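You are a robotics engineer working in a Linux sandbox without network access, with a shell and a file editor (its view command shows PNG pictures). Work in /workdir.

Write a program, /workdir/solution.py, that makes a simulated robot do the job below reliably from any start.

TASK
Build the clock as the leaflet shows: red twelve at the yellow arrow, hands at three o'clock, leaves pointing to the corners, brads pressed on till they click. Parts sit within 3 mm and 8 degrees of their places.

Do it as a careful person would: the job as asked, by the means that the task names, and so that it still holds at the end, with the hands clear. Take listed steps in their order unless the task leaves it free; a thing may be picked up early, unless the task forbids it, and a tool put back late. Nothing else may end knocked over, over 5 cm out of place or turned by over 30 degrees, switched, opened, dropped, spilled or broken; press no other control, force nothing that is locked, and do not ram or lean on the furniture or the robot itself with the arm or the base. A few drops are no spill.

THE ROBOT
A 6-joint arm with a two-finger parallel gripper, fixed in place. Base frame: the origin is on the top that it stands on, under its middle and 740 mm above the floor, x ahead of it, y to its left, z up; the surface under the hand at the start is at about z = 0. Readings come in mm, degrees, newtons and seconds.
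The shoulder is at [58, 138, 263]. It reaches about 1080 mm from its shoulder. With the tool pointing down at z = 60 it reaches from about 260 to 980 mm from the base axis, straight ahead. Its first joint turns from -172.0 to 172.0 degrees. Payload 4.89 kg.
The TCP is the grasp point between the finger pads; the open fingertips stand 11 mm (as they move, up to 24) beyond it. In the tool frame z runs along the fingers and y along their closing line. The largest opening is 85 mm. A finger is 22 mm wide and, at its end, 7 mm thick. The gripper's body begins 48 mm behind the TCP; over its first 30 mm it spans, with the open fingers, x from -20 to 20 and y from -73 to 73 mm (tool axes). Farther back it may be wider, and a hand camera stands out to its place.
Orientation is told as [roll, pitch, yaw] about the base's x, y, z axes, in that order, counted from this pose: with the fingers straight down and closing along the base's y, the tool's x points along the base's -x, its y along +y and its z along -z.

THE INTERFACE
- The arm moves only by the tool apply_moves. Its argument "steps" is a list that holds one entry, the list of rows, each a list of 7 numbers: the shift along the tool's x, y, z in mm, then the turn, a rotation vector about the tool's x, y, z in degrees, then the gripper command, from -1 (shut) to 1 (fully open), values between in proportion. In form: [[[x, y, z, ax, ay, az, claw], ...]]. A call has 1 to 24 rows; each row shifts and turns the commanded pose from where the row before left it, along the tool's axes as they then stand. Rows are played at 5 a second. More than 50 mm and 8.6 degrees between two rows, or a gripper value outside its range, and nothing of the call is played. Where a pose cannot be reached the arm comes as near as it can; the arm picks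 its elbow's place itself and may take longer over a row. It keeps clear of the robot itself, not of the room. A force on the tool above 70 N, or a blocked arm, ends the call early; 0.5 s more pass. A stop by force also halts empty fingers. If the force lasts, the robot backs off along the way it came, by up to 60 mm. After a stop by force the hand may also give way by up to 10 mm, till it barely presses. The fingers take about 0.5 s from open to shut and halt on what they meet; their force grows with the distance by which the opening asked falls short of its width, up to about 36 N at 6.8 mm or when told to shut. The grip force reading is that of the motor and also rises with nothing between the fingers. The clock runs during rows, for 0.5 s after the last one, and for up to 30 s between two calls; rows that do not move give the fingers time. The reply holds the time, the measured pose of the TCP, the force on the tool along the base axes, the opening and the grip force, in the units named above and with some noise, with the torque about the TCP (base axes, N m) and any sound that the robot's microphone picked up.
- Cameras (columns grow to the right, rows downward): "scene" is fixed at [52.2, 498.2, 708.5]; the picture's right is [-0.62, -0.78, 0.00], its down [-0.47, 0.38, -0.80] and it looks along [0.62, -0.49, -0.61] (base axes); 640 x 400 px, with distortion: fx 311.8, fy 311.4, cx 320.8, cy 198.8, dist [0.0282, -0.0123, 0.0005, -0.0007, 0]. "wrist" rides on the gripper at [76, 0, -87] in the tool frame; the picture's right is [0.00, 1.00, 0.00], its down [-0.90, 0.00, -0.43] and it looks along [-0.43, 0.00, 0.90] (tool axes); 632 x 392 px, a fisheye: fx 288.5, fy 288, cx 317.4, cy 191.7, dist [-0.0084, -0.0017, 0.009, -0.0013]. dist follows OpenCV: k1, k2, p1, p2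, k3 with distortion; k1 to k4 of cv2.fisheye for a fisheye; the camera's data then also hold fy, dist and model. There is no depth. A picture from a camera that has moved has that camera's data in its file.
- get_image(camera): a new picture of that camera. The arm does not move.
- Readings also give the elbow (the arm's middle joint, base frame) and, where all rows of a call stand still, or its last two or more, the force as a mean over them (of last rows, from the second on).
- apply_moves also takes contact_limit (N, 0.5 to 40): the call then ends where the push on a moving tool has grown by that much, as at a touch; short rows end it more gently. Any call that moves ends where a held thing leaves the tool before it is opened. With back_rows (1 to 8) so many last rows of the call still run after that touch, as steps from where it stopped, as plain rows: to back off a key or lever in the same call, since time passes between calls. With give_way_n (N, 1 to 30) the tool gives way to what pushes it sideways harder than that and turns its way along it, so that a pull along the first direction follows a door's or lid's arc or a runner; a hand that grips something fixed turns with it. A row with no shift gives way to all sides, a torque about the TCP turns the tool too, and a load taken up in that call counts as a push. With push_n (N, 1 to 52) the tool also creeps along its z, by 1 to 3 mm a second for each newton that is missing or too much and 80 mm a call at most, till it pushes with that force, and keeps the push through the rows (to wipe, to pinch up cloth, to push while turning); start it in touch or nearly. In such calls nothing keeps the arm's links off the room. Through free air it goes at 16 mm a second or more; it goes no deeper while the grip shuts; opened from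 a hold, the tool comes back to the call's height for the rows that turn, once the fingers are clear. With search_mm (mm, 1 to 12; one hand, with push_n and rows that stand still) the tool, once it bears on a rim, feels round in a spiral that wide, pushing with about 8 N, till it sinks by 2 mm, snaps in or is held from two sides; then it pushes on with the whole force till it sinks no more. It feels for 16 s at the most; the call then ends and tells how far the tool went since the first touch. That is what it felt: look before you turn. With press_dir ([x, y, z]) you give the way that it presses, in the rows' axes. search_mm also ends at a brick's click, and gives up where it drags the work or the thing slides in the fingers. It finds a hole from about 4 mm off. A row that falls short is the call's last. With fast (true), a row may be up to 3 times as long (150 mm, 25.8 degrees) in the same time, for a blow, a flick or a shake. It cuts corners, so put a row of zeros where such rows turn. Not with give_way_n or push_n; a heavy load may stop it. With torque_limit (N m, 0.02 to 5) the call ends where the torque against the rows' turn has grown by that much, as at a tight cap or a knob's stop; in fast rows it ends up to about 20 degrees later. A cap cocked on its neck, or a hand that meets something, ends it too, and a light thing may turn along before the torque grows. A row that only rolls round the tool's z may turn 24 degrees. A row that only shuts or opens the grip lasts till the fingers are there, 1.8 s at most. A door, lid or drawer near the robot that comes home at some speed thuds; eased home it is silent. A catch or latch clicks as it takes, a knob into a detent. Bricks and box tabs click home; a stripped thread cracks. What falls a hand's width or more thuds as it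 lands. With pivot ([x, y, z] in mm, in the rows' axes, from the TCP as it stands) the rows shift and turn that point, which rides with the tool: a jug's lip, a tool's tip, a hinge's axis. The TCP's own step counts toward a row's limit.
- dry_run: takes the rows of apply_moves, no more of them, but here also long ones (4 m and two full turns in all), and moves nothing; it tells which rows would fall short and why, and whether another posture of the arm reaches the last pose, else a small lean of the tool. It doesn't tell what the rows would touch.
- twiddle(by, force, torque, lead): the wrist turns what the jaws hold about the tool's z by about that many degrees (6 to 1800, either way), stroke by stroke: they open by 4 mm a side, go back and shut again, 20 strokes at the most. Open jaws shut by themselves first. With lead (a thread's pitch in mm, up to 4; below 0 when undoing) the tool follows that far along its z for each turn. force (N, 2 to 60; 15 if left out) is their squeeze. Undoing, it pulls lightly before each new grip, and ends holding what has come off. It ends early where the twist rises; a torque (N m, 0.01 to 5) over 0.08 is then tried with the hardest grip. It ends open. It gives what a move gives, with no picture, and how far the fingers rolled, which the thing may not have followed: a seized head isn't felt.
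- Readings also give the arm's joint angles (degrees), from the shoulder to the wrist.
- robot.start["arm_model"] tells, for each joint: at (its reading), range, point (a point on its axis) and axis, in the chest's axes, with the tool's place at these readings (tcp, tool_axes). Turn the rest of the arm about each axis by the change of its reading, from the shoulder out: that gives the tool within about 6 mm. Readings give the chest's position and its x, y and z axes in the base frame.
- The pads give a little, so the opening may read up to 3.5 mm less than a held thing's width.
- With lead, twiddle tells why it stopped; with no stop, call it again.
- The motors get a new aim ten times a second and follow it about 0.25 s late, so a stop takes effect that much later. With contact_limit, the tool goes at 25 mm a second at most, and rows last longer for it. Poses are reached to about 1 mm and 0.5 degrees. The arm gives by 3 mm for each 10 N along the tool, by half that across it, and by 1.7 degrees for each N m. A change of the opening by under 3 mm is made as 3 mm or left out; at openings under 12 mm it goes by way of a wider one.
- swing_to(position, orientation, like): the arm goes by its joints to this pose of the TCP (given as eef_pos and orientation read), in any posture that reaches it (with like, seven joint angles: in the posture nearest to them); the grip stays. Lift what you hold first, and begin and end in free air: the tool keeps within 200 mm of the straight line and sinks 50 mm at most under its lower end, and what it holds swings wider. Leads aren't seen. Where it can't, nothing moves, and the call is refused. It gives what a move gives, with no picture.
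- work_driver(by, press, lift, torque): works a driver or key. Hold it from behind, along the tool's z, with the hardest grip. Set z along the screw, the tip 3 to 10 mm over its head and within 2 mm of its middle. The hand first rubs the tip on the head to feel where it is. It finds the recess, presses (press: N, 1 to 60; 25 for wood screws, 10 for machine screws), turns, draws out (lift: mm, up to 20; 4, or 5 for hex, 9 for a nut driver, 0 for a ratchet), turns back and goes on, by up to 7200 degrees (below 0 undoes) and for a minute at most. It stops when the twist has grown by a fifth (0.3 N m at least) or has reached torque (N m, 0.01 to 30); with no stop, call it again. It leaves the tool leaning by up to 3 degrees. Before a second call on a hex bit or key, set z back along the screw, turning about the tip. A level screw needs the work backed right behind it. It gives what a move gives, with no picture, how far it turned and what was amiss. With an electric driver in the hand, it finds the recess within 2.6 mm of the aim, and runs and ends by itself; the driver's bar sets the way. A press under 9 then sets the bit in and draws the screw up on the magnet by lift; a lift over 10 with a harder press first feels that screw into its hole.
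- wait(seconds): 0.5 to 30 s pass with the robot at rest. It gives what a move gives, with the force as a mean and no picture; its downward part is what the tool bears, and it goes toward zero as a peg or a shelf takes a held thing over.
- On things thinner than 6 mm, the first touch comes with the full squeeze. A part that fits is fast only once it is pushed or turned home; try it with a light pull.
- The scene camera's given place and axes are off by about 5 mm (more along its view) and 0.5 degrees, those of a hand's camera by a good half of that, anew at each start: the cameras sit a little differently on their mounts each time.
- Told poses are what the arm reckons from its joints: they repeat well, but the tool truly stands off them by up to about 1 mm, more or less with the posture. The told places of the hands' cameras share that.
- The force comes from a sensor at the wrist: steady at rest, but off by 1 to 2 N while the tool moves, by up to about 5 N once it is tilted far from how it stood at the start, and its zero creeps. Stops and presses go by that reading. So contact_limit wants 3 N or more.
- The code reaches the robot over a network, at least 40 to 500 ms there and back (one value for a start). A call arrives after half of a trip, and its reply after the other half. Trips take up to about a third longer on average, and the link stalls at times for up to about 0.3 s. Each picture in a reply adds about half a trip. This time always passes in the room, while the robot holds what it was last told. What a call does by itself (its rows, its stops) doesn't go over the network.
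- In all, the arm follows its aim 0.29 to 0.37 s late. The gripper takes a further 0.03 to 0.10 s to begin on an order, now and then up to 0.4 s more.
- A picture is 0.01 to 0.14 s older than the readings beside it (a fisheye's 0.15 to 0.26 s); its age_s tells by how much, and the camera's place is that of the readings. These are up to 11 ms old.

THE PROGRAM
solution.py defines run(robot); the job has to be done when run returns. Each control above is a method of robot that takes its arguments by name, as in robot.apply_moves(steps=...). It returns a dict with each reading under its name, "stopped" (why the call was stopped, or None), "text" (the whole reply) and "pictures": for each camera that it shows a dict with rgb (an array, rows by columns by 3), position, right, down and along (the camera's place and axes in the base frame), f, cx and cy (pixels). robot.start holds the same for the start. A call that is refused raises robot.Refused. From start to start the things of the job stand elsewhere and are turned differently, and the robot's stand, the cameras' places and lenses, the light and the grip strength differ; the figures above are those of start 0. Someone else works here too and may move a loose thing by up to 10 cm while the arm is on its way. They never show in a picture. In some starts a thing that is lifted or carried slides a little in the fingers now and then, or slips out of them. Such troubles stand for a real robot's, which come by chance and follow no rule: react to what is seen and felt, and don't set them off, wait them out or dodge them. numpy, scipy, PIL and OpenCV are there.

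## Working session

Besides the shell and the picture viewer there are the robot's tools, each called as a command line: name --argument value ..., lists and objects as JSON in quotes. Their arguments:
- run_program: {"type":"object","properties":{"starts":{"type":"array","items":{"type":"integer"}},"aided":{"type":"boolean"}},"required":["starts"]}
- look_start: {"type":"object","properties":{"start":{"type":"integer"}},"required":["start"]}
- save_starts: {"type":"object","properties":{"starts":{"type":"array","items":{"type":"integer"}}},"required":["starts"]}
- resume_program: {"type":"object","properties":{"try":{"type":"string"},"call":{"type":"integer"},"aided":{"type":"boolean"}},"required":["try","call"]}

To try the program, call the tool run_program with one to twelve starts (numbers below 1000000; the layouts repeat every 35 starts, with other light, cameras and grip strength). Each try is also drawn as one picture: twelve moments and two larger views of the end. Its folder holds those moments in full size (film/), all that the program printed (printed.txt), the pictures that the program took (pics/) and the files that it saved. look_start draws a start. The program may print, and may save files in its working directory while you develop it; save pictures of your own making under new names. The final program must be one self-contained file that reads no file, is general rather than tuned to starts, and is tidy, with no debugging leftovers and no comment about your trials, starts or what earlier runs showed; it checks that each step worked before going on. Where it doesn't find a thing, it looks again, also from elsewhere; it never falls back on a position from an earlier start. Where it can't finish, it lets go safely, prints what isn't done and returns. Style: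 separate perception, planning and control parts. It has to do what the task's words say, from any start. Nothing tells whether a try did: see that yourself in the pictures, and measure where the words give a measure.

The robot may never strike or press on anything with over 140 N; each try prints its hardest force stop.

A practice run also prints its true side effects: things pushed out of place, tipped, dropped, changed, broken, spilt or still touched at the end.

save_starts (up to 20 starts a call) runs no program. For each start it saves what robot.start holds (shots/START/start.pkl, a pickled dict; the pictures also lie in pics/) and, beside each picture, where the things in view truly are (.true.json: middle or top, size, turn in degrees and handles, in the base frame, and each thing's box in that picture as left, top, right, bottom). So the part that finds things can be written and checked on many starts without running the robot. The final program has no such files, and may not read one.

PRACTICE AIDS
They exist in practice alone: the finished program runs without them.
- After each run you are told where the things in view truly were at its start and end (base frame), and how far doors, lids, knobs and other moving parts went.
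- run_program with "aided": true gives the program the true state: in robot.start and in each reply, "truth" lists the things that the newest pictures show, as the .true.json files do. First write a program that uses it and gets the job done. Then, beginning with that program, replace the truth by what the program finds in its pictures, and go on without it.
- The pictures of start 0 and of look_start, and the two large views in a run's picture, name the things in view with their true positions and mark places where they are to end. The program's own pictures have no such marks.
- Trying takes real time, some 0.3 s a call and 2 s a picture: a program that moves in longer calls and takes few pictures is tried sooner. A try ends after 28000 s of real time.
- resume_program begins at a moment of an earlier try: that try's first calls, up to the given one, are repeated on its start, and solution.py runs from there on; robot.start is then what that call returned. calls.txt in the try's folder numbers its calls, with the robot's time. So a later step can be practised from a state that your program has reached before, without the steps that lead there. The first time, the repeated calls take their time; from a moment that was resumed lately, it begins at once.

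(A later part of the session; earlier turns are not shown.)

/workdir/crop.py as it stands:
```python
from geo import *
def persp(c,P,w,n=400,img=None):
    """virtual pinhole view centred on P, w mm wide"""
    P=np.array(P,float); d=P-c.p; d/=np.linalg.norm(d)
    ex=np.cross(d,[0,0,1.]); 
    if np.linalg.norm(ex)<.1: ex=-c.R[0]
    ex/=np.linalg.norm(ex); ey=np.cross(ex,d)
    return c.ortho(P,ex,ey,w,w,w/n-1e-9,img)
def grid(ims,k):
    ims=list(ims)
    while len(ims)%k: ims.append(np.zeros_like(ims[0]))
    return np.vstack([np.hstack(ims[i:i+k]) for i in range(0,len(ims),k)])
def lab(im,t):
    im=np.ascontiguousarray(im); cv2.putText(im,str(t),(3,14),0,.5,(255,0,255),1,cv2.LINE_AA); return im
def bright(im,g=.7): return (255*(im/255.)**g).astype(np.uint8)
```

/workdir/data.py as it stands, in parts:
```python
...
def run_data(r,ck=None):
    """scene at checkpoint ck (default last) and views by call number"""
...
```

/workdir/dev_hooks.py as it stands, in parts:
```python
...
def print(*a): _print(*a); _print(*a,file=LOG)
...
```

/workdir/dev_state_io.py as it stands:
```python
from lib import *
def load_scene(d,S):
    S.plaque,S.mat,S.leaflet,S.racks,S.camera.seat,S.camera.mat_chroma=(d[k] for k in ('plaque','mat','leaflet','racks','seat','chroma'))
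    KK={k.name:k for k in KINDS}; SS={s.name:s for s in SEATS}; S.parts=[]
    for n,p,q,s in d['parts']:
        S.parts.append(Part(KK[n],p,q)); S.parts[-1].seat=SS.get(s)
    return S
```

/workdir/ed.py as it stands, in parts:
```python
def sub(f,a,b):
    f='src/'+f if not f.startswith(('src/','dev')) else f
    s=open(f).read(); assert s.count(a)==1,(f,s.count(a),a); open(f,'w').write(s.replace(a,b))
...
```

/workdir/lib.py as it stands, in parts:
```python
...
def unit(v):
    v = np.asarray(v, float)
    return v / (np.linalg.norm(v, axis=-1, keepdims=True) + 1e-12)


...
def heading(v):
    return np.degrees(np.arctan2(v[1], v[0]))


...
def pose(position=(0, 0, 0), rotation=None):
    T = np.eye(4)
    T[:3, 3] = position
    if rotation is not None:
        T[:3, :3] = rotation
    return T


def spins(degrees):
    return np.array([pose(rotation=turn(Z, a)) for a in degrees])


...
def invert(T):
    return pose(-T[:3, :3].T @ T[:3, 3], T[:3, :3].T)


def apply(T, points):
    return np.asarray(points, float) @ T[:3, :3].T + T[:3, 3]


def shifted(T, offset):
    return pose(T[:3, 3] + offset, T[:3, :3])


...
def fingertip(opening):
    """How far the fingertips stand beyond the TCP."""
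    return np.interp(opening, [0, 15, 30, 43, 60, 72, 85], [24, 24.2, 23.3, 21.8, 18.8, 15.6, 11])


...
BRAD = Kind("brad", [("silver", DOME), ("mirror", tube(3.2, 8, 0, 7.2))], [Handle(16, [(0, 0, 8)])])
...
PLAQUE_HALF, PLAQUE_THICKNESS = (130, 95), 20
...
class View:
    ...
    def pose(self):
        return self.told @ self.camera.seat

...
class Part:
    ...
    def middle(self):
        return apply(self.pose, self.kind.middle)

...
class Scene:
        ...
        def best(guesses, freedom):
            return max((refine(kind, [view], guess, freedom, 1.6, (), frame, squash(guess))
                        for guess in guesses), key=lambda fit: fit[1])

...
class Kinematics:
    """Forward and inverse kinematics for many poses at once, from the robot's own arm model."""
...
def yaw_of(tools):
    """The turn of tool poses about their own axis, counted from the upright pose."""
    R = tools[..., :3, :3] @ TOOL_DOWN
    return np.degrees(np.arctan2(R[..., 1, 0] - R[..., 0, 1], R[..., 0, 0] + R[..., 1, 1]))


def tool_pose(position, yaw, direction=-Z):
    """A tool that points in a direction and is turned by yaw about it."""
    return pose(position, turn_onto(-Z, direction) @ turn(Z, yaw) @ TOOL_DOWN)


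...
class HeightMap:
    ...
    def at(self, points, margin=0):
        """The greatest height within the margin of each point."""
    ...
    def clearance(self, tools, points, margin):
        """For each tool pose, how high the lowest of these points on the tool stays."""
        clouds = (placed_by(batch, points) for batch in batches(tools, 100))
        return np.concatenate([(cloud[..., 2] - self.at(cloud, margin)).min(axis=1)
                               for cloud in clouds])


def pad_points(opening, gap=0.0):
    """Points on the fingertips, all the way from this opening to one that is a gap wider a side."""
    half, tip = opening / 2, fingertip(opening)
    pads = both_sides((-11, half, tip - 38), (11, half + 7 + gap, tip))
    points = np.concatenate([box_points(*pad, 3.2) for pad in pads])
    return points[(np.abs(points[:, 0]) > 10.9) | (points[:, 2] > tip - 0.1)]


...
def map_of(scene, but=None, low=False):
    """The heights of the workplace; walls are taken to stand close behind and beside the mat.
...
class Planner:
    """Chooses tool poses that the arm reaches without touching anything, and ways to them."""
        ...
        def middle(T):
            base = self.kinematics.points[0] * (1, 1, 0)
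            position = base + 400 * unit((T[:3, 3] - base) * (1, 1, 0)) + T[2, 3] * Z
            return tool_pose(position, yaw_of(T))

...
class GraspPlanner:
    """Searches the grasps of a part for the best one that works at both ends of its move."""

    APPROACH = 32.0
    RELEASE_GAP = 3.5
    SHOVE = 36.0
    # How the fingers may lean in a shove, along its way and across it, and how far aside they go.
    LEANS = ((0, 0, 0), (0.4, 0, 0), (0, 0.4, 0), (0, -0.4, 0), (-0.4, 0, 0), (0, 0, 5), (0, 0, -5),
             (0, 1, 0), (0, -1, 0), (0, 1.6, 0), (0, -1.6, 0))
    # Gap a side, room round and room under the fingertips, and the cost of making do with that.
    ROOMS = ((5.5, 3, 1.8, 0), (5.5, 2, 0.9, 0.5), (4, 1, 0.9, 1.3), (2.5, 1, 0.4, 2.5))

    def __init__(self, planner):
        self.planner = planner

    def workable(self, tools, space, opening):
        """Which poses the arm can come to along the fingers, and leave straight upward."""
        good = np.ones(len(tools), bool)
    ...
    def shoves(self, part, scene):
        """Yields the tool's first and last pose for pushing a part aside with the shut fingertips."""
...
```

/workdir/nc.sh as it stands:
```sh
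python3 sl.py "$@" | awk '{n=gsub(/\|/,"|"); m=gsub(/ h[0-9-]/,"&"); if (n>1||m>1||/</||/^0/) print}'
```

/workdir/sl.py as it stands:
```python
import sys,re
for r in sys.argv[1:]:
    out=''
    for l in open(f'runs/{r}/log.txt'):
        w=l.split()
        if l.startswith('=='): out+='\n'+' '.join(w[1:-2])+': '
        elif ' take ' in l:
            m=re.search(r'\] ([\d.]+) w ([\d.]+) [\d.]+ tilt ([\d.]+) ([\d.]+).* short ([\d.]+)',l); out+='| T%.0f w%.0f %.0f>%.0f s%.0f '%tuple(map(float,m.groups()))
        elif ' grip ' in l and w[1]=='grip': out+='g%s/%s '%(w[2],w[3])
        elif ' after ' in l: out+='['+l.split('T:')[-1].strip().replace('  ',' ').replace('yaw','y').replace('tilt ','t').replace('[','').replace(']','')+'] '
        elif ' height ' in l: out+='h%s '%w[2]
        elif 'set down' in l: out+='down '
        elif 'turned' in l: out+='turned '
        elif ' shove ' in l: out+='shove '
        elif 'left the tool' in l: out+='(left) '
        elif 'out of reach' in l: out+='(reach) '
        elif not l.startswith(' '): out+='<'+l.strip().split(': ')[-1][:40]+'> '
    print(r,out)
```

```bash
cd /workdir && cat > t_b.py <<'EOF'
import lib; lib.note=lambda *a:None
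from data import *
S,V=run_data('053_start76',726)
part=[p for p in S.parts if p.seat is None and p.kind is BRAD][0]; scene=S
self=GraspPlanner(Planner(Kinematics(V.C[726]['start'])))
space, low, low_without = map_of(scene, part), map_of(scene, None, True), map_of(scene, part, True)
corners = apply(part.pose, part.kind.corners)
foot = np.array([*part.middle[:2], corners[:, 2].min()]); print(foot, PLAQUE_HALF, apply(invert(S.plaque),corners)[:,0].max())
core = corners - 2.5 * unit((corners - foot) * (1, 1, 0))
for way in spins(range(0, 360, 15))[:, :3, 0]:
    steps = np.linspace(0.2, 1, 9)[:, None] * self.SHOVE * way
    if (low_without.at(core + steps[:, None]) > np.maximum(core[:, 2], foot[2] + 3) + 2).any(): continue
    aside, rear = np.cross(Z, way), np.min((corners - foot) @ way); best=[]
    for (ahead, across, shift), side, back in itertools.product(self.LEANS, (90, -90, 0, 180), (11, 18, 26)):
        start = tool_pose(foot + (rear - back) * way + shift * aside, heading(way) + side, ahead * way + across * aside - Z) @ pose(-fingertip(0) * Z)
        path = np.array([shifted(start, step) for step in np.linspace(0, steps[-1] + back * way, 12)])
        lack = 1.5 - min(low.clearance(path[:1], pad_points(0), 2)[0], low_without.clearance(path, pad_points(0), 2).min())
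        path[:, 2, 3] += lack
        best.append((round(lack,1),self.workable(path[[0, -1]], space, 0).all(),ahead,across,shift,side,back))
    print(round(heading(way)),sorted(best)[:3])
EOF
OMP_NUM_THREADS=1 python3 t_b.py
```

```text
[546.53   5.82   6.65] (130, 95) -130.4384536632888
0 [(np.float64(26.1), np.True_, 0, 0.4, 0, 0, 11), (np.float64(26.1), np.True_, 0, 0.4, 0, 0, 18), (np.float64(26.1), np.True_, 0, 0.4, 0, 0, 26)]
15 [(np.float64(22.5), np.True_, 0, 0, -5, -90, 11), (np.float64(22.5), np.True_, 0, 0, -5, -90, 18), (np.float64(22.5), np.True_, 0, 0, -5, -90, 26)]
30 [(np.float64(21.1), np.False_, 0, 1.6, 0, -90, 11), (np.float64(21.1), np.False_, 0, 1.6, 0, 90, 11), (np.float64(21.3), np.False_, 0, 1, 0, -90, 11)]
45 [(np.float64(2.9), np.False_, 0, 0, -5, 0, 18), (np.float64(2.9), np.False_, 0, 0, -5, 0, 26), (np.float64(2.9), np.False_, 0, 0, -5, 180, 18)]
-135 [(np.float64(2.9), np.False_, 0, 0, 5, 0, 18), (np.float64(2.9), np.False_, 0, 0, 5, 0, 26), (np.float64(2.9), np.False_, 0, 0, 5, 180, 18)]
-120 [(np.float64(22.5), np.False_, 0, 0, 5, -90, 11), (np.float64(22.5), np.True_, 0, 0, 5, 90, 11), (np.float64(23.0), np.False_, 0, -0.4, 0, -90, 11)]
-105 [(np.float64(22.5), np.False_, 0, 0, 0, -90, 11), (np.float64(22.5), np.False_, 0, 0, 5, -90, 11), (np.float64(22.5), np.True_, 0, 0, 0, 90, 11)]
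-90 [(np.float64(23.0), np.False_, 0, 0, 5, -90, 18), (np.float64(23.0), np.False_, 0, 0, 5, -90, 26), (np.float64(23.0), np.True_, 0, 0, 0, 0, 11)]
-75 [(np.float64(27.0), np.True_, 0, -0.4, 0, -90, 11), (np.float64(27.0), np.True_, 0, -0.4, 0, -90, 18), (np.float64(27.0), np.True_, 0, -0.4, 0, -90, 26)]
-60 [(np.float64(27.0), np.True_, 0, 0, -5, -90, 11), (np.float64(27.0), np.True_, 0, 0, -5, 90, 11), (np.float64(27.0), np.True_, 0, 0, 0, -90, 11)]
-45 [(np.float64(27.0), np.True_, 0, 0, -5, -90, 11), (np.float64(27.0), np.True_, 0, 0, -5, 0, 11), (np.float64(27.0), np.True_, 0, 0, -5, 90, 11)]
-30 [(np.float64(27.0), np.True_, 0, 0, -5, -90, 11), (np.float64(27.0), np.True_, 0, 0, -5, 0, 11), (np.float64(27.0), np.True_, 0, 0, -5, 90, 11)]
-15 [(np.float64(27.0), np.False_, 0, 0, -5, 180, 11), (np.float64(27.0), np.False_, 0, 0, -5, 180, 18), (np.float64(27.0), np.False_, 0, 0, -5, 180, 26)]
```

```bash
cd /workdir && cat > /tmp/e.py <<'EOF'
from ed import sub
sub('src/i_grasps.py','''    LEANS = ((0, 0, 0), (0.4, 0, 0), (0, 0.4, 0), (0, -0.4, 0), (-0.4, 0, 0), (0, 0, 5), (0, 0, -5),
             (0, 1, 0), (0, -1, 0), (0, 1.6, 0), (0, -1.6, 0))
''','''    LEANS = ((0, 0, 0), (0.4, 0, 0), (0, 0.4, 0), (0, -0.4, 0), (-0.4, 0, 0), (0, 0.4, -5),
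             (0, -0.4, 5), (0, 1, 0), (0, -1, 0), (0, 1.6, 0), (0, -1.6, 0))
''')
EOF
PYTHONPATH=. python3 /tmp/e.py; cat > t_b.py <<'EOF'
import lib; lib.note=lambda *a:None
from data import *
S,V=run_data('053_start76',726)
p=[p for p in S.parts if p.seat is None and p.kind is BRAD][0]
G=GraspPlanner(Planner(Kinematics(V.C[726]['start'])))
t0=time.time()
for a,b in itertools.islice(G.shoves(p,S),5): print(apply(a,24*Z),apply(b,24*Z),a[:3,2],yaw_of(a),time.time()-t0)
EOF
./build.sh; OMP_NUM_THREADS=1 python3 t_b.py; python3 mk.py dev_run.py
```

```text
[533.1  -14.67  12.1 ] [571.29  23.51  12.1 ] [-0.26  0.26 -0.93] 44.99999999990999 1.7654681205749512
[567.41  19.64  12.1 ] [529.23 -18.55  12.1 ] [-0.26  0.26 -0.93] -135.00000000009004 2.003589630126953
```

run_program --starts '[99,85,105,106,108,110,112,113]' --aided true

```text
start 99: the program ran to its end; ended at 1084 s after 706 calls; force stops 0; side effects: none; picture: runs/054_start99/film.png
truly, at the start (base frame, mm): clock plaque middle [400.0, 57.0, 35.0], turned -43.0 degrees; cream dial ring middle [283.0, -120.0, 12.0], turned -95.0 degrees; short hour hand middle [565.0, 218.0, 13.0], turned -45.0 degrees; long minute hand middle [631.0, 285.0, 12.0], turned -45.0 degrees; gold gear middle [635.0, 165.0, 14.0], turned -35.0 degrees; teal gear middle [567.0, 103.0, 14.0], turned -50.0 degrees; orange gear middle [850.0, 225.0, 14.0], turned 129.0 degrees; wooden bobbin middle [690.0, 308.0, 15.0], turned -88.0 degrees; white gear middle [718.0, 137.0, 14.0], turned -101.0 degrees; wooden bobbin middle [825.0, 289.0, 7.0], turned 139.0 degrees; red cast flower middle [385.0, -216.0, 28.0], turned -135.0 degrees; yellow cast flower middle [329.0, -354.0, 16.0], turned 27.0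 degrees; red cast flower middle [387.0, -330.0, 16.0], turned 64.0 degrees; blue cast flower middle [435.0, -166.0, 28.0], turned -135.0 degrees; green leaf sprig middle [173.0, -193.0, 26.0], turned 135.0 degrees; green leaf sprig middle [218.0, -270.0, 13.0], turned 58.0 degrees
truly, at the end (base frame, mm): clock plaque middle [400.0, 57.0, 35.0], turned -43.0 degrees; cream dial ring middle [401.0, 57.0, 32.0], turned -44.0 degrees; short hour hand middle [410.0, 47.0, 43.0], turned -131.0 degrees; long minute hand middle [416.0, 74.0, 51.0], turned -43.0 degrees; gold gear middle [364.0, 161.0, 34.0], turned -32.0 degrees; teal gear middle [291.0, 79.0, 34.0], turned 162.0 degrees; orange gear middle [332.0, 115.0, 47.0], turned 131.0 degrees; wooden bobbin middle [405.0, 145.0, 34.0], turned -111.0 degrees; white gear middle [406.0, 144.0, 47.0], turned -101.0 degrees; wooden bobbin middle [333.0, 114.0, 34.0], turned 101.0 degrees; red cast flower middle [491.0, 11.0, 30.0], turned -87.0 degrees; yellow cast flower middle [453.0, -29.0, 30.0], turned 77.0 degrees; red cast flower middle [398.0, -34.0, 30.0], turned -161.0 degrees; blue cast flower middle [490.0, 66.0, 30.0], turned -102.0 degrees; green leaf sprig middle [544.0, 38.0, 28.0], turned -89.0 degrees; green leaf sprig middle [429.0, -84.0, 28.0], turned -175.0 degrees
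bobbin for the orange gear: the part does not seem to lie as it did
lower red flower: the jaws did not close on the part as planned
BUILT

start 85: the program ran to its end; ended at 1239 s after 785 calls; force stops 0; side effects: none; picture: runs/054_start85/film.png
truly, at the start (base frame, mm): clock plaque middle [449.0, 104.0, 35.0], turned 138.0 degrees; cream dial ring middle [283.0, -120.0, 12.0], turned -95.0 degrees; short hour hand middle [565.0, 218.0, 13.0], turned -45.0 degrees; long minute hand middle [631.0, 285.0, 12.0], turned -45.0 degrees; gold gear middle [682.0, 95.0, 14.0], turned -135.0 degrees; teal gear middle [618.0, 174.0, 14.0], turned 164.0 degrees; orange gear middle [795.0, 180.0, 14.0], turned 176.0 degrees; wooden bobbin middle [748.0, 102.0, 15.0], turned 9.0 degrees; white gear middle [678.0, 260.0, 14.0], turned 27.0 degrees; wooden bobbin middle [745.0, 332.0, 15.0], turned -124.0 degrees; red cast flower middle [339.0, -374.0, 16.0], turned -64.0 degrees; yellow cast flower middle [399.0, -300.0, 16.0], turned -59.0 degrees; red cast flower middle [286.0, -399.0, 14.0], turned -136.0 degrees; blue cast flower middle [435.0, -166.0, 28.0], turned -135.0 degrees; green leaf sprig middle [173.0, -193.0, 26.0], turned 135.0 degrees; green leaf sprig middle [179.0, -313.0, 14.0], turned -122.0 degrees
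truly, at the end (base frame, mm): clock plaque middle [450.0, 105.0, 35.0], turned 138.0 degrees; cream dial ring middle [449.0, 105.0, 32.0], turned 137.0 degrees; short hour hand middle [440.0, 114.0, 43.0], turned 49.0 degrees; long minute hand middle [434.0, 89.0, 51.0], turned 136.0 degrees; gold gear middle [488.0, 2.0, 34.0], turned -147.0 degrees; teal gear middle [559.0, 85.0, 34.0], turned 148.0 degrees; orange gear middle [518.0, 49.0, 47.0], turned 164.0 degrees; wooden bobbin middle [518.0, 49.0, 35.0], turned 25.0 degrees; white gear middle [445.0, 17.0, 47.0], turned 3.0 degrees; wooden bobbin middle [445.0, 17.0, 35.0], turned -152.0 degrees; red cast flower middle [450.0, 194.0, 30.0], turned 122.0 degrees; yellow cast flower middle [394.0, 189.0, 30.0], turned -12.0 degrees; red cast flower middle [358.0, 149.0, 30.0], turned -62.0 degrees; blue cast flower middle [360.0, 95.0, 30.0], turned -149.0 degrees; green leaf sprig middle [305.0, 121.0, 28.0], turned 92.0 degrees; green leaf sprig middle [419.0, 246.0, 28.0], turned 6.0 degrees
lower red flower: the jaws did not close on the part as planned
lower red flower: the jaws did not close on the part as planned
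audit ['upper leaves']
BUILT

start 105: the program ran to its end; ended at 1286 s after 816 calls; force stops 0; side effects: none; picture: runs/054_start105/film.png
truly, at the start (base frame, mm): clock plaque middle [477.0, 88.0, 35.0], turned -135.0 degrees; cream dial ring middle [318.0, -85.0, 12.0], turned -95.0 degrees; short hour hand middle [600.0, 253.0, 13.0], turned -45.0 degrees; long minute hand middle [667.0, 320.0, 12.0], turned -45.0 degrees; gold gear middle [718.0, 131.0, 14.0], turned -135.0 degrees; teal gear middle [654.0, 194.0, 14.0], turned -135.0 degrees; orange gear middle [935.0, 229.0, 10.0], turned -53.0 degrees; wooden bobbin middle [822.0, 324.0, 15.0], turned -94.0 degrees; white gear middle [788.0, 125.0, 14.0], turned -36.0 degrees; wooden bobbin middle [779.0, 258.0, 15.0], turned -85.0 degrees; red cast flower middle [421.0, -180.0, 28.0], turned -135.0 degrees; yellow cast flower middle [326.0, -356.0, 16.0], turned -49.0 degrees; red cast flower middle [457.0, -240.0, 16.0], turned -135.0 degrees; blue cast flower middle [497.0, -111.0, 18.0], turned -89.0 degrees; green leaf sprig middle [236.0, 85.0, 12.0], turned -71.0 degrees; green leaf sprig middle [422.0, -306.0, 14.0], turned 5.0 degrees
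truly, at the end (base frame, mm): clock plaque middle [478.0, 88.0, 35.0], turned -135.0 degrees; cream dial ring middle [477.0, 88.0, 32.0], turned -136.0 degrees; short hour hand middle [468.0, 78.0, 43.0], turned 135.0 degrees; long minute hand middle [494.0, 72.0, 51.0], turned -135.0 degrees; gold gear middle [583.0, 120.0, 34.0], turned -135.0 degrees; teal gear middle [504.0, 197.0, 34.0], turned -120.0 degrees; orange gear middle [538.0, 152.0, 47.0], turned -23.0 degrees; wooden bobbin middle [538.0, 153.0, 35.0], turned -111.0 degrees; white gear middle [565.0, 79.0, 47.0], turned 11.0 degrees; wooden bobbin middle [565.0, 78.0, 35.0], turned -103.0 degrees; red cast flower middle [428.0, 0.0, 30.0], turned -104.0 degrees; yellow cast flower middle [390.0, 38.0, 30.0], turned -19.0 degrees; red cast flower middle [388.0, 92.0, 30.0], turned -166.0 degrees; blue cast flower middle [483.0, -2.0, 30.0], turned -131.0 degrees; green leaf sprig middle [335.0, 64.0, 28.0], turned 95.0 degrees; green leaf sprig middle [452.0, -54.0, 28.0], turned 178.0 degrees
BUILT

start 106: the program ran to its end; ended at 1383 s after 825 calls; force stops 0; side effects: none; picture: runs/054_start106/film.png
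truly, at the start (base frame, mm): clock plaque middle [442.0, 53.0, 35.0], turned -135.0 degrees; cream dial ring middle [283.0, -120.0, 12.0], turned -95.0 degrees; short hour hand middle [565.0, 218.0, 13.0], turned -45.0 degrees; long minute hand middle [631.0, 285.0, 12.0], turned -45.0 degrees; gold gear middle [680.0, 97.0, 14.0], turned -37.0 degrees; teal gear middle [618.0, 190.0, 14.0], turned 21.0 degrees; orange gear middle [820.0, 286.0, 12.0], turned 50.0 degrees; wooden bobbin middle [692.0, 199.0, 15.0], turned 73.0 degrees; white gear middle [894.0, 204.0, 10.0], turned 61.0 degrees; wooden bobbin middle [745.0, 211.0, 15.0], turned -124.0 degrees; red cast flower middle [392.0, -312.0, 16.0], turned 77.0 degrees; yellow cast flower middle [351.0, -364.0, 16.0], turned -29.0 degrees; red cast flower middle [336.0, -265.0, 28.0], turned -135.0 degrees; blue cast flower middle [435.0, -166.0, 28.0], turned -135.0 degrees; green leaf sprig middle [173.0, -193.0, 26.0], turned 135.0 degrees; green leaf sprig middle [160.0, -299.0, 14.0], turned -65.0 degrees
truly, at the end (base frame, mm): clock plaque middle [442.0, 53.0, 35.0], turned -135.0 degrees; cream dial ring middle [443.0, 52.0, 32.0], turned -135.0 degrees; short hour hand middle [433.0, 44.0, 43.0], turned 135.0 degrees; long minute hand middle [457.0, 36.0, 51.0], turned -137.0 degrees; gold gear middle [548.0, 85.0, 34.0], turned -37.0 degrees; teal gear middle [468.0, 161.0, 34.0], turned 22.0 degrees; orange gear middle [502.0, 117.0, 47.0], turned 6.0 degrees; wooden bobbin middle [529.0, 43.0, 35.0], turned 56.0 degrees; white gear middle [529.0, 44.0, 47.0], turned 61.0 degrees; wooden bobbin middle [502.0, 117.0, 35.0], turned -112.0 degrees; red cast flower middle [352.0, 58.0, 30.0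], turned 0.0 degrees; yellow cast flower middle [354.0, 2.0, 30.0], turned -45.0 degrees; red cast flower middle [392.0, -36.0, 30.0], turned -134.0 degrees; blue cast flower middle [448.0, -37.0, 30.0], turned -135.0 degrees; green leaf sprig middle [417.0, -90.0, 28.0], turned 179.0 degrees; green leaf sprig middle [300.0, 29.0, 28.0], turned 92.0 degrees
lower leaves: the part does not seem to lie as it did
lower leaves: the part has slipped out of the fingers
lower leaves: the part did not go into its seat
BUILT

start 108: the program ran to its end; ended at 1266 s after 691 calls; force stops 0; side effects: none; picture: runs/054_start108/film.png
truly, at the start (base frame, mm): clock plaque middle [443.0, 61.0, 35.0], turned -134.0 degrees; cream dial ring middle [286.0, -113.0, 12.0], turned -94.0 degrees; short hour hand middle [564.0, 228.0, 13.0], turned -44.0 degrees; long minute hand middle [631.0, 295.0, 12.0], turned -44.0 degrees; gold gear middle [685.0, 122.0, 14.0], turned 131.0 degrees; teal gear middle [619.0, 169.0, 14.0], turned -134.0 degrees; orange gear middle [801.0, 167.0, 14.0], turned 83.0 degrees; wooden bobbin middle [742.0, 103.0, 15.0], turned -138.0 degrees; white gear middle [780.0, 301.0, 14.0], turned -142.0 degrees; wooden bobbin middle [836.0, 250.0, 15.0], turned 107.0 degrees; red cast flower middle [291.0, -306.0, 28.0], turned -135.0 degrees; yellow cast flower middle [411.0, -266.0, 16.0], turned 136.0 degrees; red cast flower middle [390.0, -328.0, 16.0], turned -158.0 degrees; blue cast flower middle [438.0, -158.0, 28.0], turned -134.0 degrees; green leaf sprig middle [177.0, -187.0, 26.0], turned 136.0 degrees; green leaf sprig middle [227.0, -236.0, 26.0], turned 136.0 degrees
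truly, at the end (base frame, mm): clock plaque middle [444.0, 61.0, 35.0], turned -134.0 degrees; cream dial ring middle [444.0, 61.0, 32.0], turned -135.0 degrees; short hour hand middle [435.0, 52.0, 43.0], turned 135.0 degrees; long minute hand middle [460.0, 45.0, 51.0], turned -135.0 degrees; gold gear middle [549.0, 94.0, 34.0], turned 131.0 degrees; teal gear middle [468.0, 170.0, 34.0], turned -134.0 degrees; orange gear middle [503.0, 126.0, 47.0], turned 83.0 degrees; white gear middle [531.0, 53.0, 47.0], turned -171.0 degrees; red cast flower middle [395.0, -28.0, 30.0], turned -122.0 degrees; yellow cast flower middle [356.0, 9.0, 30.0], turned 121.0 degrees; red cast flower middle [354.0, 65.0, 30.0], turned -159.0 degrees; blue cast flower middle [450.0, -28.0, 30.0], turned -133.0 degrees; green leaf sprig middle [139.0, -129.0, 23.0], turned 22.0 degrees; green leaf sprig middle [421.0, -82.0, 28.0], turned 178.0 degrees; silver brad middle [531.0, 52.0, 60.0], turned -133.0 degrees; silver brad middle [444.0, 61.0, 63.0], turned -118.0 degrees
brad of the hands: the part does not seem to lie as it did
lower leaves: the part has slipped out of the fingers
lower leaves: there is no way to grip the part
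lower leaves: there is no way to grip the part
lower leaves: there is no way to grip the part
lower leaves: there is no way to grip the part
lower leaves: there is no way to grip the part
lower leaves: there is no way to grip the part
lower leaves: there is no way to grip the part
lower leaves: there is no way to grip the part
lower leaves: there is no way to grip the part
lower leaves: there is no way to grip the part
lower leaves: there is no way to grip the part
lower leaves: there is no way to grip the part
lower leaves: there is no way to grip the part
lower leaves: there is no way to grip the part
lower leaves: there is no way to grip the part
FAILED the lower leaves could not be put in place

start 110: the program ran to its end; ended at 1971 s after 1135 calls; force stops 0; side effects: none; picture: runs/054_start110/film.png
truly, at the start (base frame, mm): clock plaque middle [442.0, 53.0, 35.0], turned -135.0 degrees; cream dial ring middle [283.0, -120.0, 12.0], turned -95.0 degrees; short hour hand middle [565.0, 218.0, 13.0], turned -45.0 degrees; long minute hand middle [632.0, 285.0, 12.0], turned -45.0 degrees; gold gear middle [682.0, 95.0, 14.0], turned -135.0 degrees; teal gear middle [610.0, 147.0, 14.0], turned -55.0 degrees; orange gear middle [779.0, 153.0, 14.0], turned 36.0 degrees; wooden bobbin middle [765.0, 344.0, 7.0], turned -43.0 degrees; white gear middle [878.0, 163.0, 6.0], turned -150.0 degrees; wooden bobbin middle [726.0, 97.0, 15.0], turned 142.0 degrees; red cast flower middle [385.0, -216.0, 28.0], turned -135.0 degrees; yellow cast flower middle [264.0, -341.0, 24.0], turned 88.0 degrees; red cast flower middle [381.0, -342.0, 16.0], turned 171.0 degrees; blue cast flower middle [435.0, -166.0, 28.0], turned -135.0 degrees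; green leaf sprig middle [173.0, -193.0, 26.0], turned 135.0 degrees; green leaf sprig middle [212.0, -294.0, 22.0], turned -44.0 degrees
truly, at the end (base frame, mm): clock plaque middle [442.0, 53.0, 35.0], turned -135.0 degrees; cream dial ring middle [443.0, 52.0, 32.0], turned -135.0 degrees; short hour hand middle [433.0, 44.0, 43.0], turned 135.0 degrees; long minute hand middle [458.0, 37.0, 51.0], turned -134.0 degrees; gold gear middle [548.0, 85.0, 34.0], turned -128.0 degrees; teal gear middle [469.0, 161.0, 34.0], turned -55.0 degrees; orange gear middle [502.0, 117.0, 47.0], turned 36.0 degrees; wooden bobbin middle [502.0, 117.0, 35.0], turned 49.0 degrees; white gear middle [530.0, 43.0, 47.0], turned -171.0 degrees; wooden bobbin middle [529.0, 43.0, 35.0], turned 108.0 degrees; red cast flower middle [392.0, -37.0, 30.0], turned -136.0 degrees; yellow cast flower middle [355.0, 2.0, 30.0], turned 148.0 degrees; red cast flower middle [352.0, 59.0, 30.0], turned 105.0 degrees; blue cast flower middle [448.0, -37.0, 30.0], turned -133.0 degrees; green leaf sprig middle [417.0, -90.0, 28.0], turned 179.0 degrees; green leaf sprig middle [300.0, 29.0, 28.0], turned 92.0 degrees
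gold gear: the part has slipped out of the fingers
white gear: the part does not seem to lie as it did
white gear: the part does not seem to lie as it did
lower red flower: the part did not go into its seat
lower red flower: the part did not go into its seat
lower red flower: the part did not go into its seat
lower red flower: the part did not go into its seat
lower red flower: the part did not go into its seat
lower red flower: the part did not go into its seat
BUILT

start 112: the program ran to its end; ended at 49 s after 31 calls; force stops 0; side effects: none; picture: runs/054_start112/film.png
truly, at the start (base frame, mm): clock plaque middle [442.0, 53.0, 35.0], turned -135.0 degrees; cream dial ring middle [283.0, -120.0, 12.0], turned -95.0 degrees; short hour hand middle [565.0, 218.0, 13.0], turned -45.0 degrees; long minute hand middle [632.0, 285.0, 12.0], turned -45.0 degrees; gold gear middle [652.0, 90.0, 14.0], turned 28.0 degrees; teal gear middle [601.0, 157.0, 14.0], turned 80.0 degrees; orange gear middle [735.0, 261.0, 14.0], turned -34.0 degrees; wooden bobbin middle [866.0, 155.0, 7.0], turned -46.0 degrees; white gear middle [762.0, 106.0, 14.0], turned 142.0 degrees; wooden bobbin middle [623.0, 227.0, 15.0], turned 153.0 degrees; red cast flower middle [315.0, -364.0, 16.0], turned 97.0 degrees; yellow cast flower middle [265.0, -296.0, 24.0], turned -132.0 degrees; red cast flower middle [336.0, -265.0, 28.0], turned -69.0 degrees; blue cast flower middle [435.0, -166.0, 28.0], turned -135.0 degrees; green leaf sprig middle [173.0, -193.0, 26.0], turned 135.0 degrees; green leaf sprig middle [374.0, -332.0, 14.0], turned -95.0 degrees
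truly, at the end (base frame, mm): clock plaque middle [415.0, 105.0, 35.0], turned -132.0 degrees; cream dial ring middle [283.0, -120.0, 12.0], turned -95.0 degrees; short hour hand middle [565.0, 218.0, 13.0], turned -45.0 degrees; long minute hand middle [632.0, 285.0, 12.0], turned -45.0 degrees; gold gear middle [652.0, 90.0, 14.0], turned 28.0 degrees; teal gear middle [601.0, 157.0, 14.0], turned 80.0 degrees; orange gear middle [735.0, 261.0, 14.0], turned -34.0 degrees; wooden bobbin middle [866.0, 155.0, 7.0], turned -46.0 degrees; white gear middle [762.0, 106.0, 14.0], turned 142.0 degrees; wooden bobbin middle [623.0, 227.0, 15.0], turned 153.0 degrees; red cast flower middle [315.0, -364.0, 16.0], turned 97.0 degrees; yellow cast flower middle [265.0, -296.0, 24.0], turned -132.0 degrees; red cast flower middle [336.0, -265.0, 28.0], turned -69.0 degrees; blue cast flower middle [435.0, -166.0, 28.0], turned -135.0 degrees; green leaf sprig middle [173.0, -193.0, 26.0], turned 135.0 degrees; green leaf sprig middle [374.0, -332.0, 14.0], turned -95.0 degrees
FAILED the camera could not be calibrated on the plaque

start 113: the program ran to its end; ended at 1010 s after 664 calls; force stops 0; side effects: none; picture: runs/054_start113/film.png
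truly, at the start (base frame, mm): clock plaque middle [477.0, 88.0, 35.0], turned -135.0 degrees; cream dial ring middle [318.0, -85.0, 12.0], turned -95.0 degrees; short hour hand middle [600.0, 253.0, 13.0], turned -45.0 degrees; long minute hand middle [667.0, 320.0, 12.0], turned -45.0 degrees; gold gear middle [718.0, 131.0, 14.0], turned -135.0 degrees; teal gear middle [619.0, 228.0, 14.0], turned 54.0 degrees; orange gear middle [795.0, 195.0, 14.0], turned -23.0 degrees; wooden bobbin middle [815.0, 334.0, 15.0], turned -30.0 degrees; white gear middle [905.0, 245.0, 14.0], turned -4.0 degrees; wooden bobbin middle [745.0, 243.0, 15.0], turned 0.0 degrees; red cast flower middle [443.0, -272.0, 16.0], turned 168.0 degrees; yellow cast flower middle [306.0, -313.0, 24.0], turned -165.0 degrees; red cast flower middle [378.0, -337.0, 16.0], turned 15.0 degrees; blue cast flower middle [470.0, -131.0, 28.0], turned -135.0 degrees; green leaf sprig middle [209.0, -158.0, 26.0], turned 135.0 degrees; green leaf sprig middle [274.0, -259.0, 22.0], turned 58.0 degrees
truly, at the end (base frame, mm): clock plaque middle [477.0, 88.0, 35.0], turned -135.0 degrees; cream dial ring middle [477.0, 88.0, 32.0], turned -136.0 degrees; short hour hand middle [467.0, 80.0, 43.0], turned 132.0 degrees; long minute hand middle [493.0, 72.0, 51.0], turned -135.0 degrees; gold gear middle [582.0, 120.0, 34.0], turned -135.0 degrees; teal gear middle [503.0, 197.0, 34.0], turned 54.0 degrees; orange gear middle [537.0, 152.0, 47.0], turned -22.0 degrees; wooden bobbin middle [565.0, 78.0, 35.0], turned -44.0 degrees; white gear middle [564.0, 79.0, 47.0], turned -5.0 degrees; wooden bobbin middle [537.0, 153.0, 35.0], turned -27.0 degrees; red cast flower middle [429.0, 0.0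, 30.0], turned -179.0 degrees; yellow cast flower middle [389.0, 37.0, 30.0], turned -105.0 degrees; red cast flower middle [387.0, 93.0, 30.0], turned 45.0 degrees; blue cast flower middle [483.0, -2.0, 30.0], turned -150.0 degrees; green leaf sprig middle [452.0, -54.0, 28.0], turned 178.0 degrees; green leaf sprig middle [336.0, 65.0, 28.0], turned 92.0 degrees
BUILT
```

```bash
cd /workdir; ./nc.sh 054_start99 054_start85 054_start105 054_start106 054_start108 054_start110 054_start113 | cut -c1-1500
```

```text
054_start99 
#105 bobbin for the white gear: | T180 w16 0>0 s0 g14.7/21.0 [ 1. 0. -1. y+0.0 t1/180] h27.09 h2.39 
#134 bobbin for the orange gear: | T90 w16 36>54 s8 <the part does not seem to lie as it did> | T92 w16 44>48 s7 g14.7/20.5 [-0.7 0.2 2.  y+0.0 t177/1] h6.09 
#262 hour hand: | T0 w14 0>0 s0 g14.1/21.0 [ 0.9 0. -0.4 y+0.8 t1/0] h21.41 h1.51 
#305 brad of the teal gear: | T0 w16 12>12 s0 g15.5/21.2 [none] h3.11 h1.51 
#341 brad of the gold gear: | T0 w16 0>0 s0 g15.5/21.0 [none] h2.56 h2.46 
#403 brad of the orange gear: | T0 w16 0>0 s0 g15.1/20.2 [none] h2.82 h2.82 h1.32 
#476 upper red flower: | T0 w35 18>18 s0 g34.0/20.3 [0.4 0.6 0.4 y+0.0 t1/0] h7.11 h2.01 
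#523 lower red flower: | T180 w35 36>60 s0 (reach) g46.4/0.2 <the jaws did not close on the part as pl> | T180 w35 36>60 s0 g35.3/20.6 down | T52 w35 28>24 s0 g34.4/20.6 [0.4 0.9 1.9 y+0.0 t2/0] h1.67 
#585 upper leaves: | T0 w43 18>18 s0 g33.6/1.7 [0.6 0.1 0.4 y+1.6 t0/0] h0.83 | T0 w16 0>0 s0 g13.7/4.7 turned 
#683 audit: <BUILT> 
054_start85 
#482 yellow flower: | T0 w35 18>18 s0 g34.0/25.1 [-0. -0.2 0.5 y+0.0 t1/0] h10.48 h1.48 
#502 lower red flower: | T180 w35 42>60 s0 (reach) g46.0/0.1 <the jaws did not close on the part as pl> | T180 w35 36>60 s0 (reach) g46.0/0.1 <the jaws did not close on the part as pl> | T180 w35 36>60 s0 g35.2/29.4 down | T51 w35 27>24 s0 g34.4/25.1 [-0.3 -0.8 0.4 y+0.0 t4/0] h1.84 
#581 upper leaves: | T0 w43 18>18 s0 (left) g33.2/1.9 [-0.6 0.1 0.4 y+1.9 t0/0] h2.73 | T0 w16 0>0 s0 g13.6/7.2 turned 
#633 lower leaves: | T89 w28 7>0 s0 g22.4/10.6 down | T91 w43 61>30 s4 g33.2/2.9 [-2.4 2.8 4.  y-8.2 t5/0] (left) h5.76 | T0 w16 0>0 s0 g13.2/9.1 turned 
#716 audit: <audit ['upper leaves']> 
#763 audit: <BUILT> 
054_start105 
#350 brad of the white gear: | T0 w16 0>0 s0 g16.0/36.5 [none] h2.85 h2.15 
#530 upper leaves: | T90 w43 30>60 s7 g32.6/3.1 [-0.2 0.8 1.9 y+0.5 t2/0] h12.35 [-0.9 0.5 2.8 y+0.2 t3/0] h8.0 | T0 w16 0>0 s0 g12.8/14.5 turned 
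#587 lower leaves: | T171 w16 21>60 s0 g13.1/10.7 down | T66 w44 42>24 s5 (left) g34.9/9.4 [-0.4 -0.6 -0.2 y+13.2 t11/0] h6.44 | T0 w16 0>0 s0 g13.1/12.0 turned 
#794 audit: <BUILT> 
054_start106 
#290 minute hand: | T0 w14 0>0 s0 g14.0/19.7 [ 1. -0.6 -0.7 y+0.7 t1/0] h8.14 h2.44 
#313 brad of the teal gear: | T0 w16 0>0 s0 g15.7/19.3 [none] h2.61 h1.41 
#497 yellow flower: | T0 w35 18>18 s0 g33.9/19.5 [0.3 0.3 0.3 y+0.0 t1/0] h8.59 h8.19 h2.99 
#540 upper leaves: | T0 w43 18>18 s0 g32.9/2.1 [1.1 0.4 0.1 y+2.1 t0/0] h1.82 | T0 w16 0>0 s0 g13.3/5.9 turned 
#592 lower leaves: | T90 w40 7>0 s0 g31.8/2.7 down | T90 w43 60>30 s6 g33.6/1.9 [-0.9 0.2 1.1 y+1.2 t1/0] h10.7 h7.0 | T0 w16 12>12 s0 g13.3/5.9 turned | T0 w16 12>12 s3 <the part does not seem to lie as it did> | T40 w40 28>42 s5 (left) (left) g31.8/2.2 (left) <the part has slipped out of the fingers> | T33 w43 31>36 s5 g33.2/1.7 [4.3 4.3 0.1 y+23.8 t7/0] [ 4.  4.2 -1.4 y+25.8 t7/0] [ 3.8 4.6 -1.  y+25.3 t7/0] down <the part did not go into its seat> | T67 w44 49>18 s3 (left) g36.0/5.6 [ 0.2 -0.2 0.6 y+2.7 t1/0] h11.36 h3.46 | T0 w16 12>12 s0 g13.6/5.2 turned 
#803 audit: <BUILT> 
054_start108 
#405 brad of the hands: | T0 w16 0>0 s0 <the part does not seem to lie as it did> | T0 w16 0>0 s0 g15.7/33.4 [none] h1.32 
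#564 lower leaves: | T0 w43 18>18 s0 (left) (left) g29.9/1.0 <the part has slipped out of the fingers> <there is no way to grip the part> <there is no way to grip the part> <there is no way to grip the part> <there is no way to grip the part> <there is no way to grip the part> <there is no way to grip the part> <there is no way to grip the part> <there is no way to grip the part> <there is no way to grip the part> <there is no way to grip the part> <there is no way to grip the part> <there is no way to grip the part> <there is no way to grip the part> <there is no way to grip the part> <there is no way to grip the part> <FAILED the lower leaves could not be put> 
054_start110 
#130 bobbin for the orange gear: | T88 w16 5>60 s2 g14.8/34.9 down | T180 w16 0>0 s0 g16.1/35.2 [ 0.1 -0.3 -1.1 y+0.0 t0/180] h1.14 
#197 gold gear: | T0 w16 0>0 s0 g16.1/34.7 (left) <the part has slipped out of the fingers> | T0 w16 0>0 s0 g16.1/34.2 [-0.4 -0.4 0.  y+0.0 t0/0] h1.76 
#241 white gear: | T0 w16 0>0 s0 <the part does not seem to lie as it did> | T180 w40 42>60 s0 <the part does not seem to lie as it did> | T0 w16 0>0 s0 g14.8/34.9 [-0.5 -0.8 0.  y+0.0 t0/0] h17.3 h2.2 
#559 lower red flower: | T180 w35 42>60 s0 g34.8/27.8 down | T51 w35 27>24 s0 g34.3/24.4 [-0.2 -0.1 -2.1 y+0.0 t3/0] h19.47 h19.47 h19.47 h19.47 h19.47 [-0.2 -0.1 -1.3 y+0.0 t3/0] (reach) h19.75 (reach) h19.75 (reach) h19.75 (reach) h19.75 (reach) h19.75 [-0.6 -0.8 -1.4 y+0.0 t3/0] h19.57 h19.57 h19.57 h19.57 h19.57 [-0.8 0. -1.  y+0.0 t3/0] (reach) (reach) h20.36 (reach) h20.36 (reach) h20.36 (reach) h20.36 (reach) h20.36 [-1.3 0.2 -0.6 y+0.0 t3/0] (reach) h20.04 (reach) h20.04 (reach) h20.04 (reach) h20.04 (reach) h20.04 [-0.9 -0. -1.1 y+0.0 t3/0] (reach) h21.77 h21.77 h21.77 h21.77 h21.77 down <the part did not go into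 its seat> | T53 w35 29>24 s0 g34.8/27.6 [-0.6 -0. -0.3 y+0.0 t2/0] (reach) h16.9 h16.9 h16.9 h16.9 h16.9 [-0.5 -0.5 -1.2 y+0.0 t2/0] (reach) h15.73 (reach) h15.73 [-0.5 -0.1 -0.2 y+0.0 t2/0] (reach) h15.15 h15.15 h15.15 h15.15 h15.15 [-1.3 -0.4 -0.7 y+0.0 t2/0] (reach) h16.48 (reach) h16.48 [-1.1 0.1 0.1 y+0.0 t2/0] (reach) h14.69 h14.69 h14.69 h14.69 h14.69 [-0.9 -0. -0.2 y+0.0 t2/0] (reach) h16.63 h16.63 h16.63 h16.63 h16.63 down <the part did not go into its seat> | T53 w35 29>24 s0 g34.1/21.0 down <the part did not go into its seat> | T53 w35 30>24 s0 g34.1/21.1 [ 0.1 -0.2 -0.8 y+0.0 t1/0] (reach) (reach) h25.28 (reach) h25.28 (reach) h25.28 (reach) h25.28 (reach) h25.28 [-0.6 0.2 -1.2 y+0.0 t1/0] (reach) (reach) h25.63 (reach) h25.63 (reach) h25.63 (reach) h25.63 (reach) h25.63 [-0.2 0.3 -0.6 y+0.0 t1/0] (reach) h18.19 (reach) h18.19 (reach) h18.19 (rea
#992 upper leaves: | T0 w43 18>18 s0 g33.3/1.5 [ 0.8 -0.6 -0.1 y+2.6 t0/0] h2.38 | T0 w16 0>0 s0 g13.5/7.5 turned 
#1043 lower leaves: | T90 w43 5>0 s0 g33.3/0.9 down | T89 w43 60>30 s4 g33.5/1.9 [-0.6 0.5 0.9 y+2.7 t2/0] h4.58 | T0 w16 12>12 s0 g13.5/7.2 turned 
#1113 audit: <BUILT> 
054_start113 
#250 hour hand: | T0 w14 0>0 s0 g13.1/22.9 [-0.1 -0.2 -0.8 y-0.1 t0/1] h21.79 h2.89 
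#273 minute hand: | T0 w14 0>0 s0 g14.0/22.5 [ 1.1 -0.6 0.2 y+1.0 t0/0] h11.58 h2.38 
#295 brad of the teal gear: | T0 w16 0>0 s0 g15.7/23.2 [none] h2.55 h0.35 
#353 brad of the white gear: | T0 w16 0>0 s0 g15.1/23.1 [none] h3.02 h1.72 
#389 brad of the orange gear: | T0 w16 0>0 s0 g15.7/22.5 [none] h3.1 h3.3 h0.9 
#486 yellow flower: | T0 w35 18>18 s0 g35.3/21.8 [0.5 0.4 0.  y+0.0 t1/0] h7.66 h1.96 
#528 upper leaves: | T0 w44 18>18 s0 (left) g36.0/4.8 [ 2.4 -0.9 0.3 y+2.0 t0/0] h13.12 [ 2.3 0.5 -0.5 y+0.8 t3/0] h12.17 [ 2.8 -0.2 -0.2 y-2.2 t5/0] h11.91 [ 0.2 -1.5 0.6 y-3.2 t8/0] h4.0 | T0 w16 0>0 s0 g13.1/6.5 turned 
#594 lower leaves: | T89 w43 53>36 s7 (left) (left) g34.0/3.5 [-0.4 -0.1 0.8 y+1.4 t1/0] h6.12 | T0 w16 0>0 s0 g13.1/6.9 turned 
#642 audit: <BUILT> 
```

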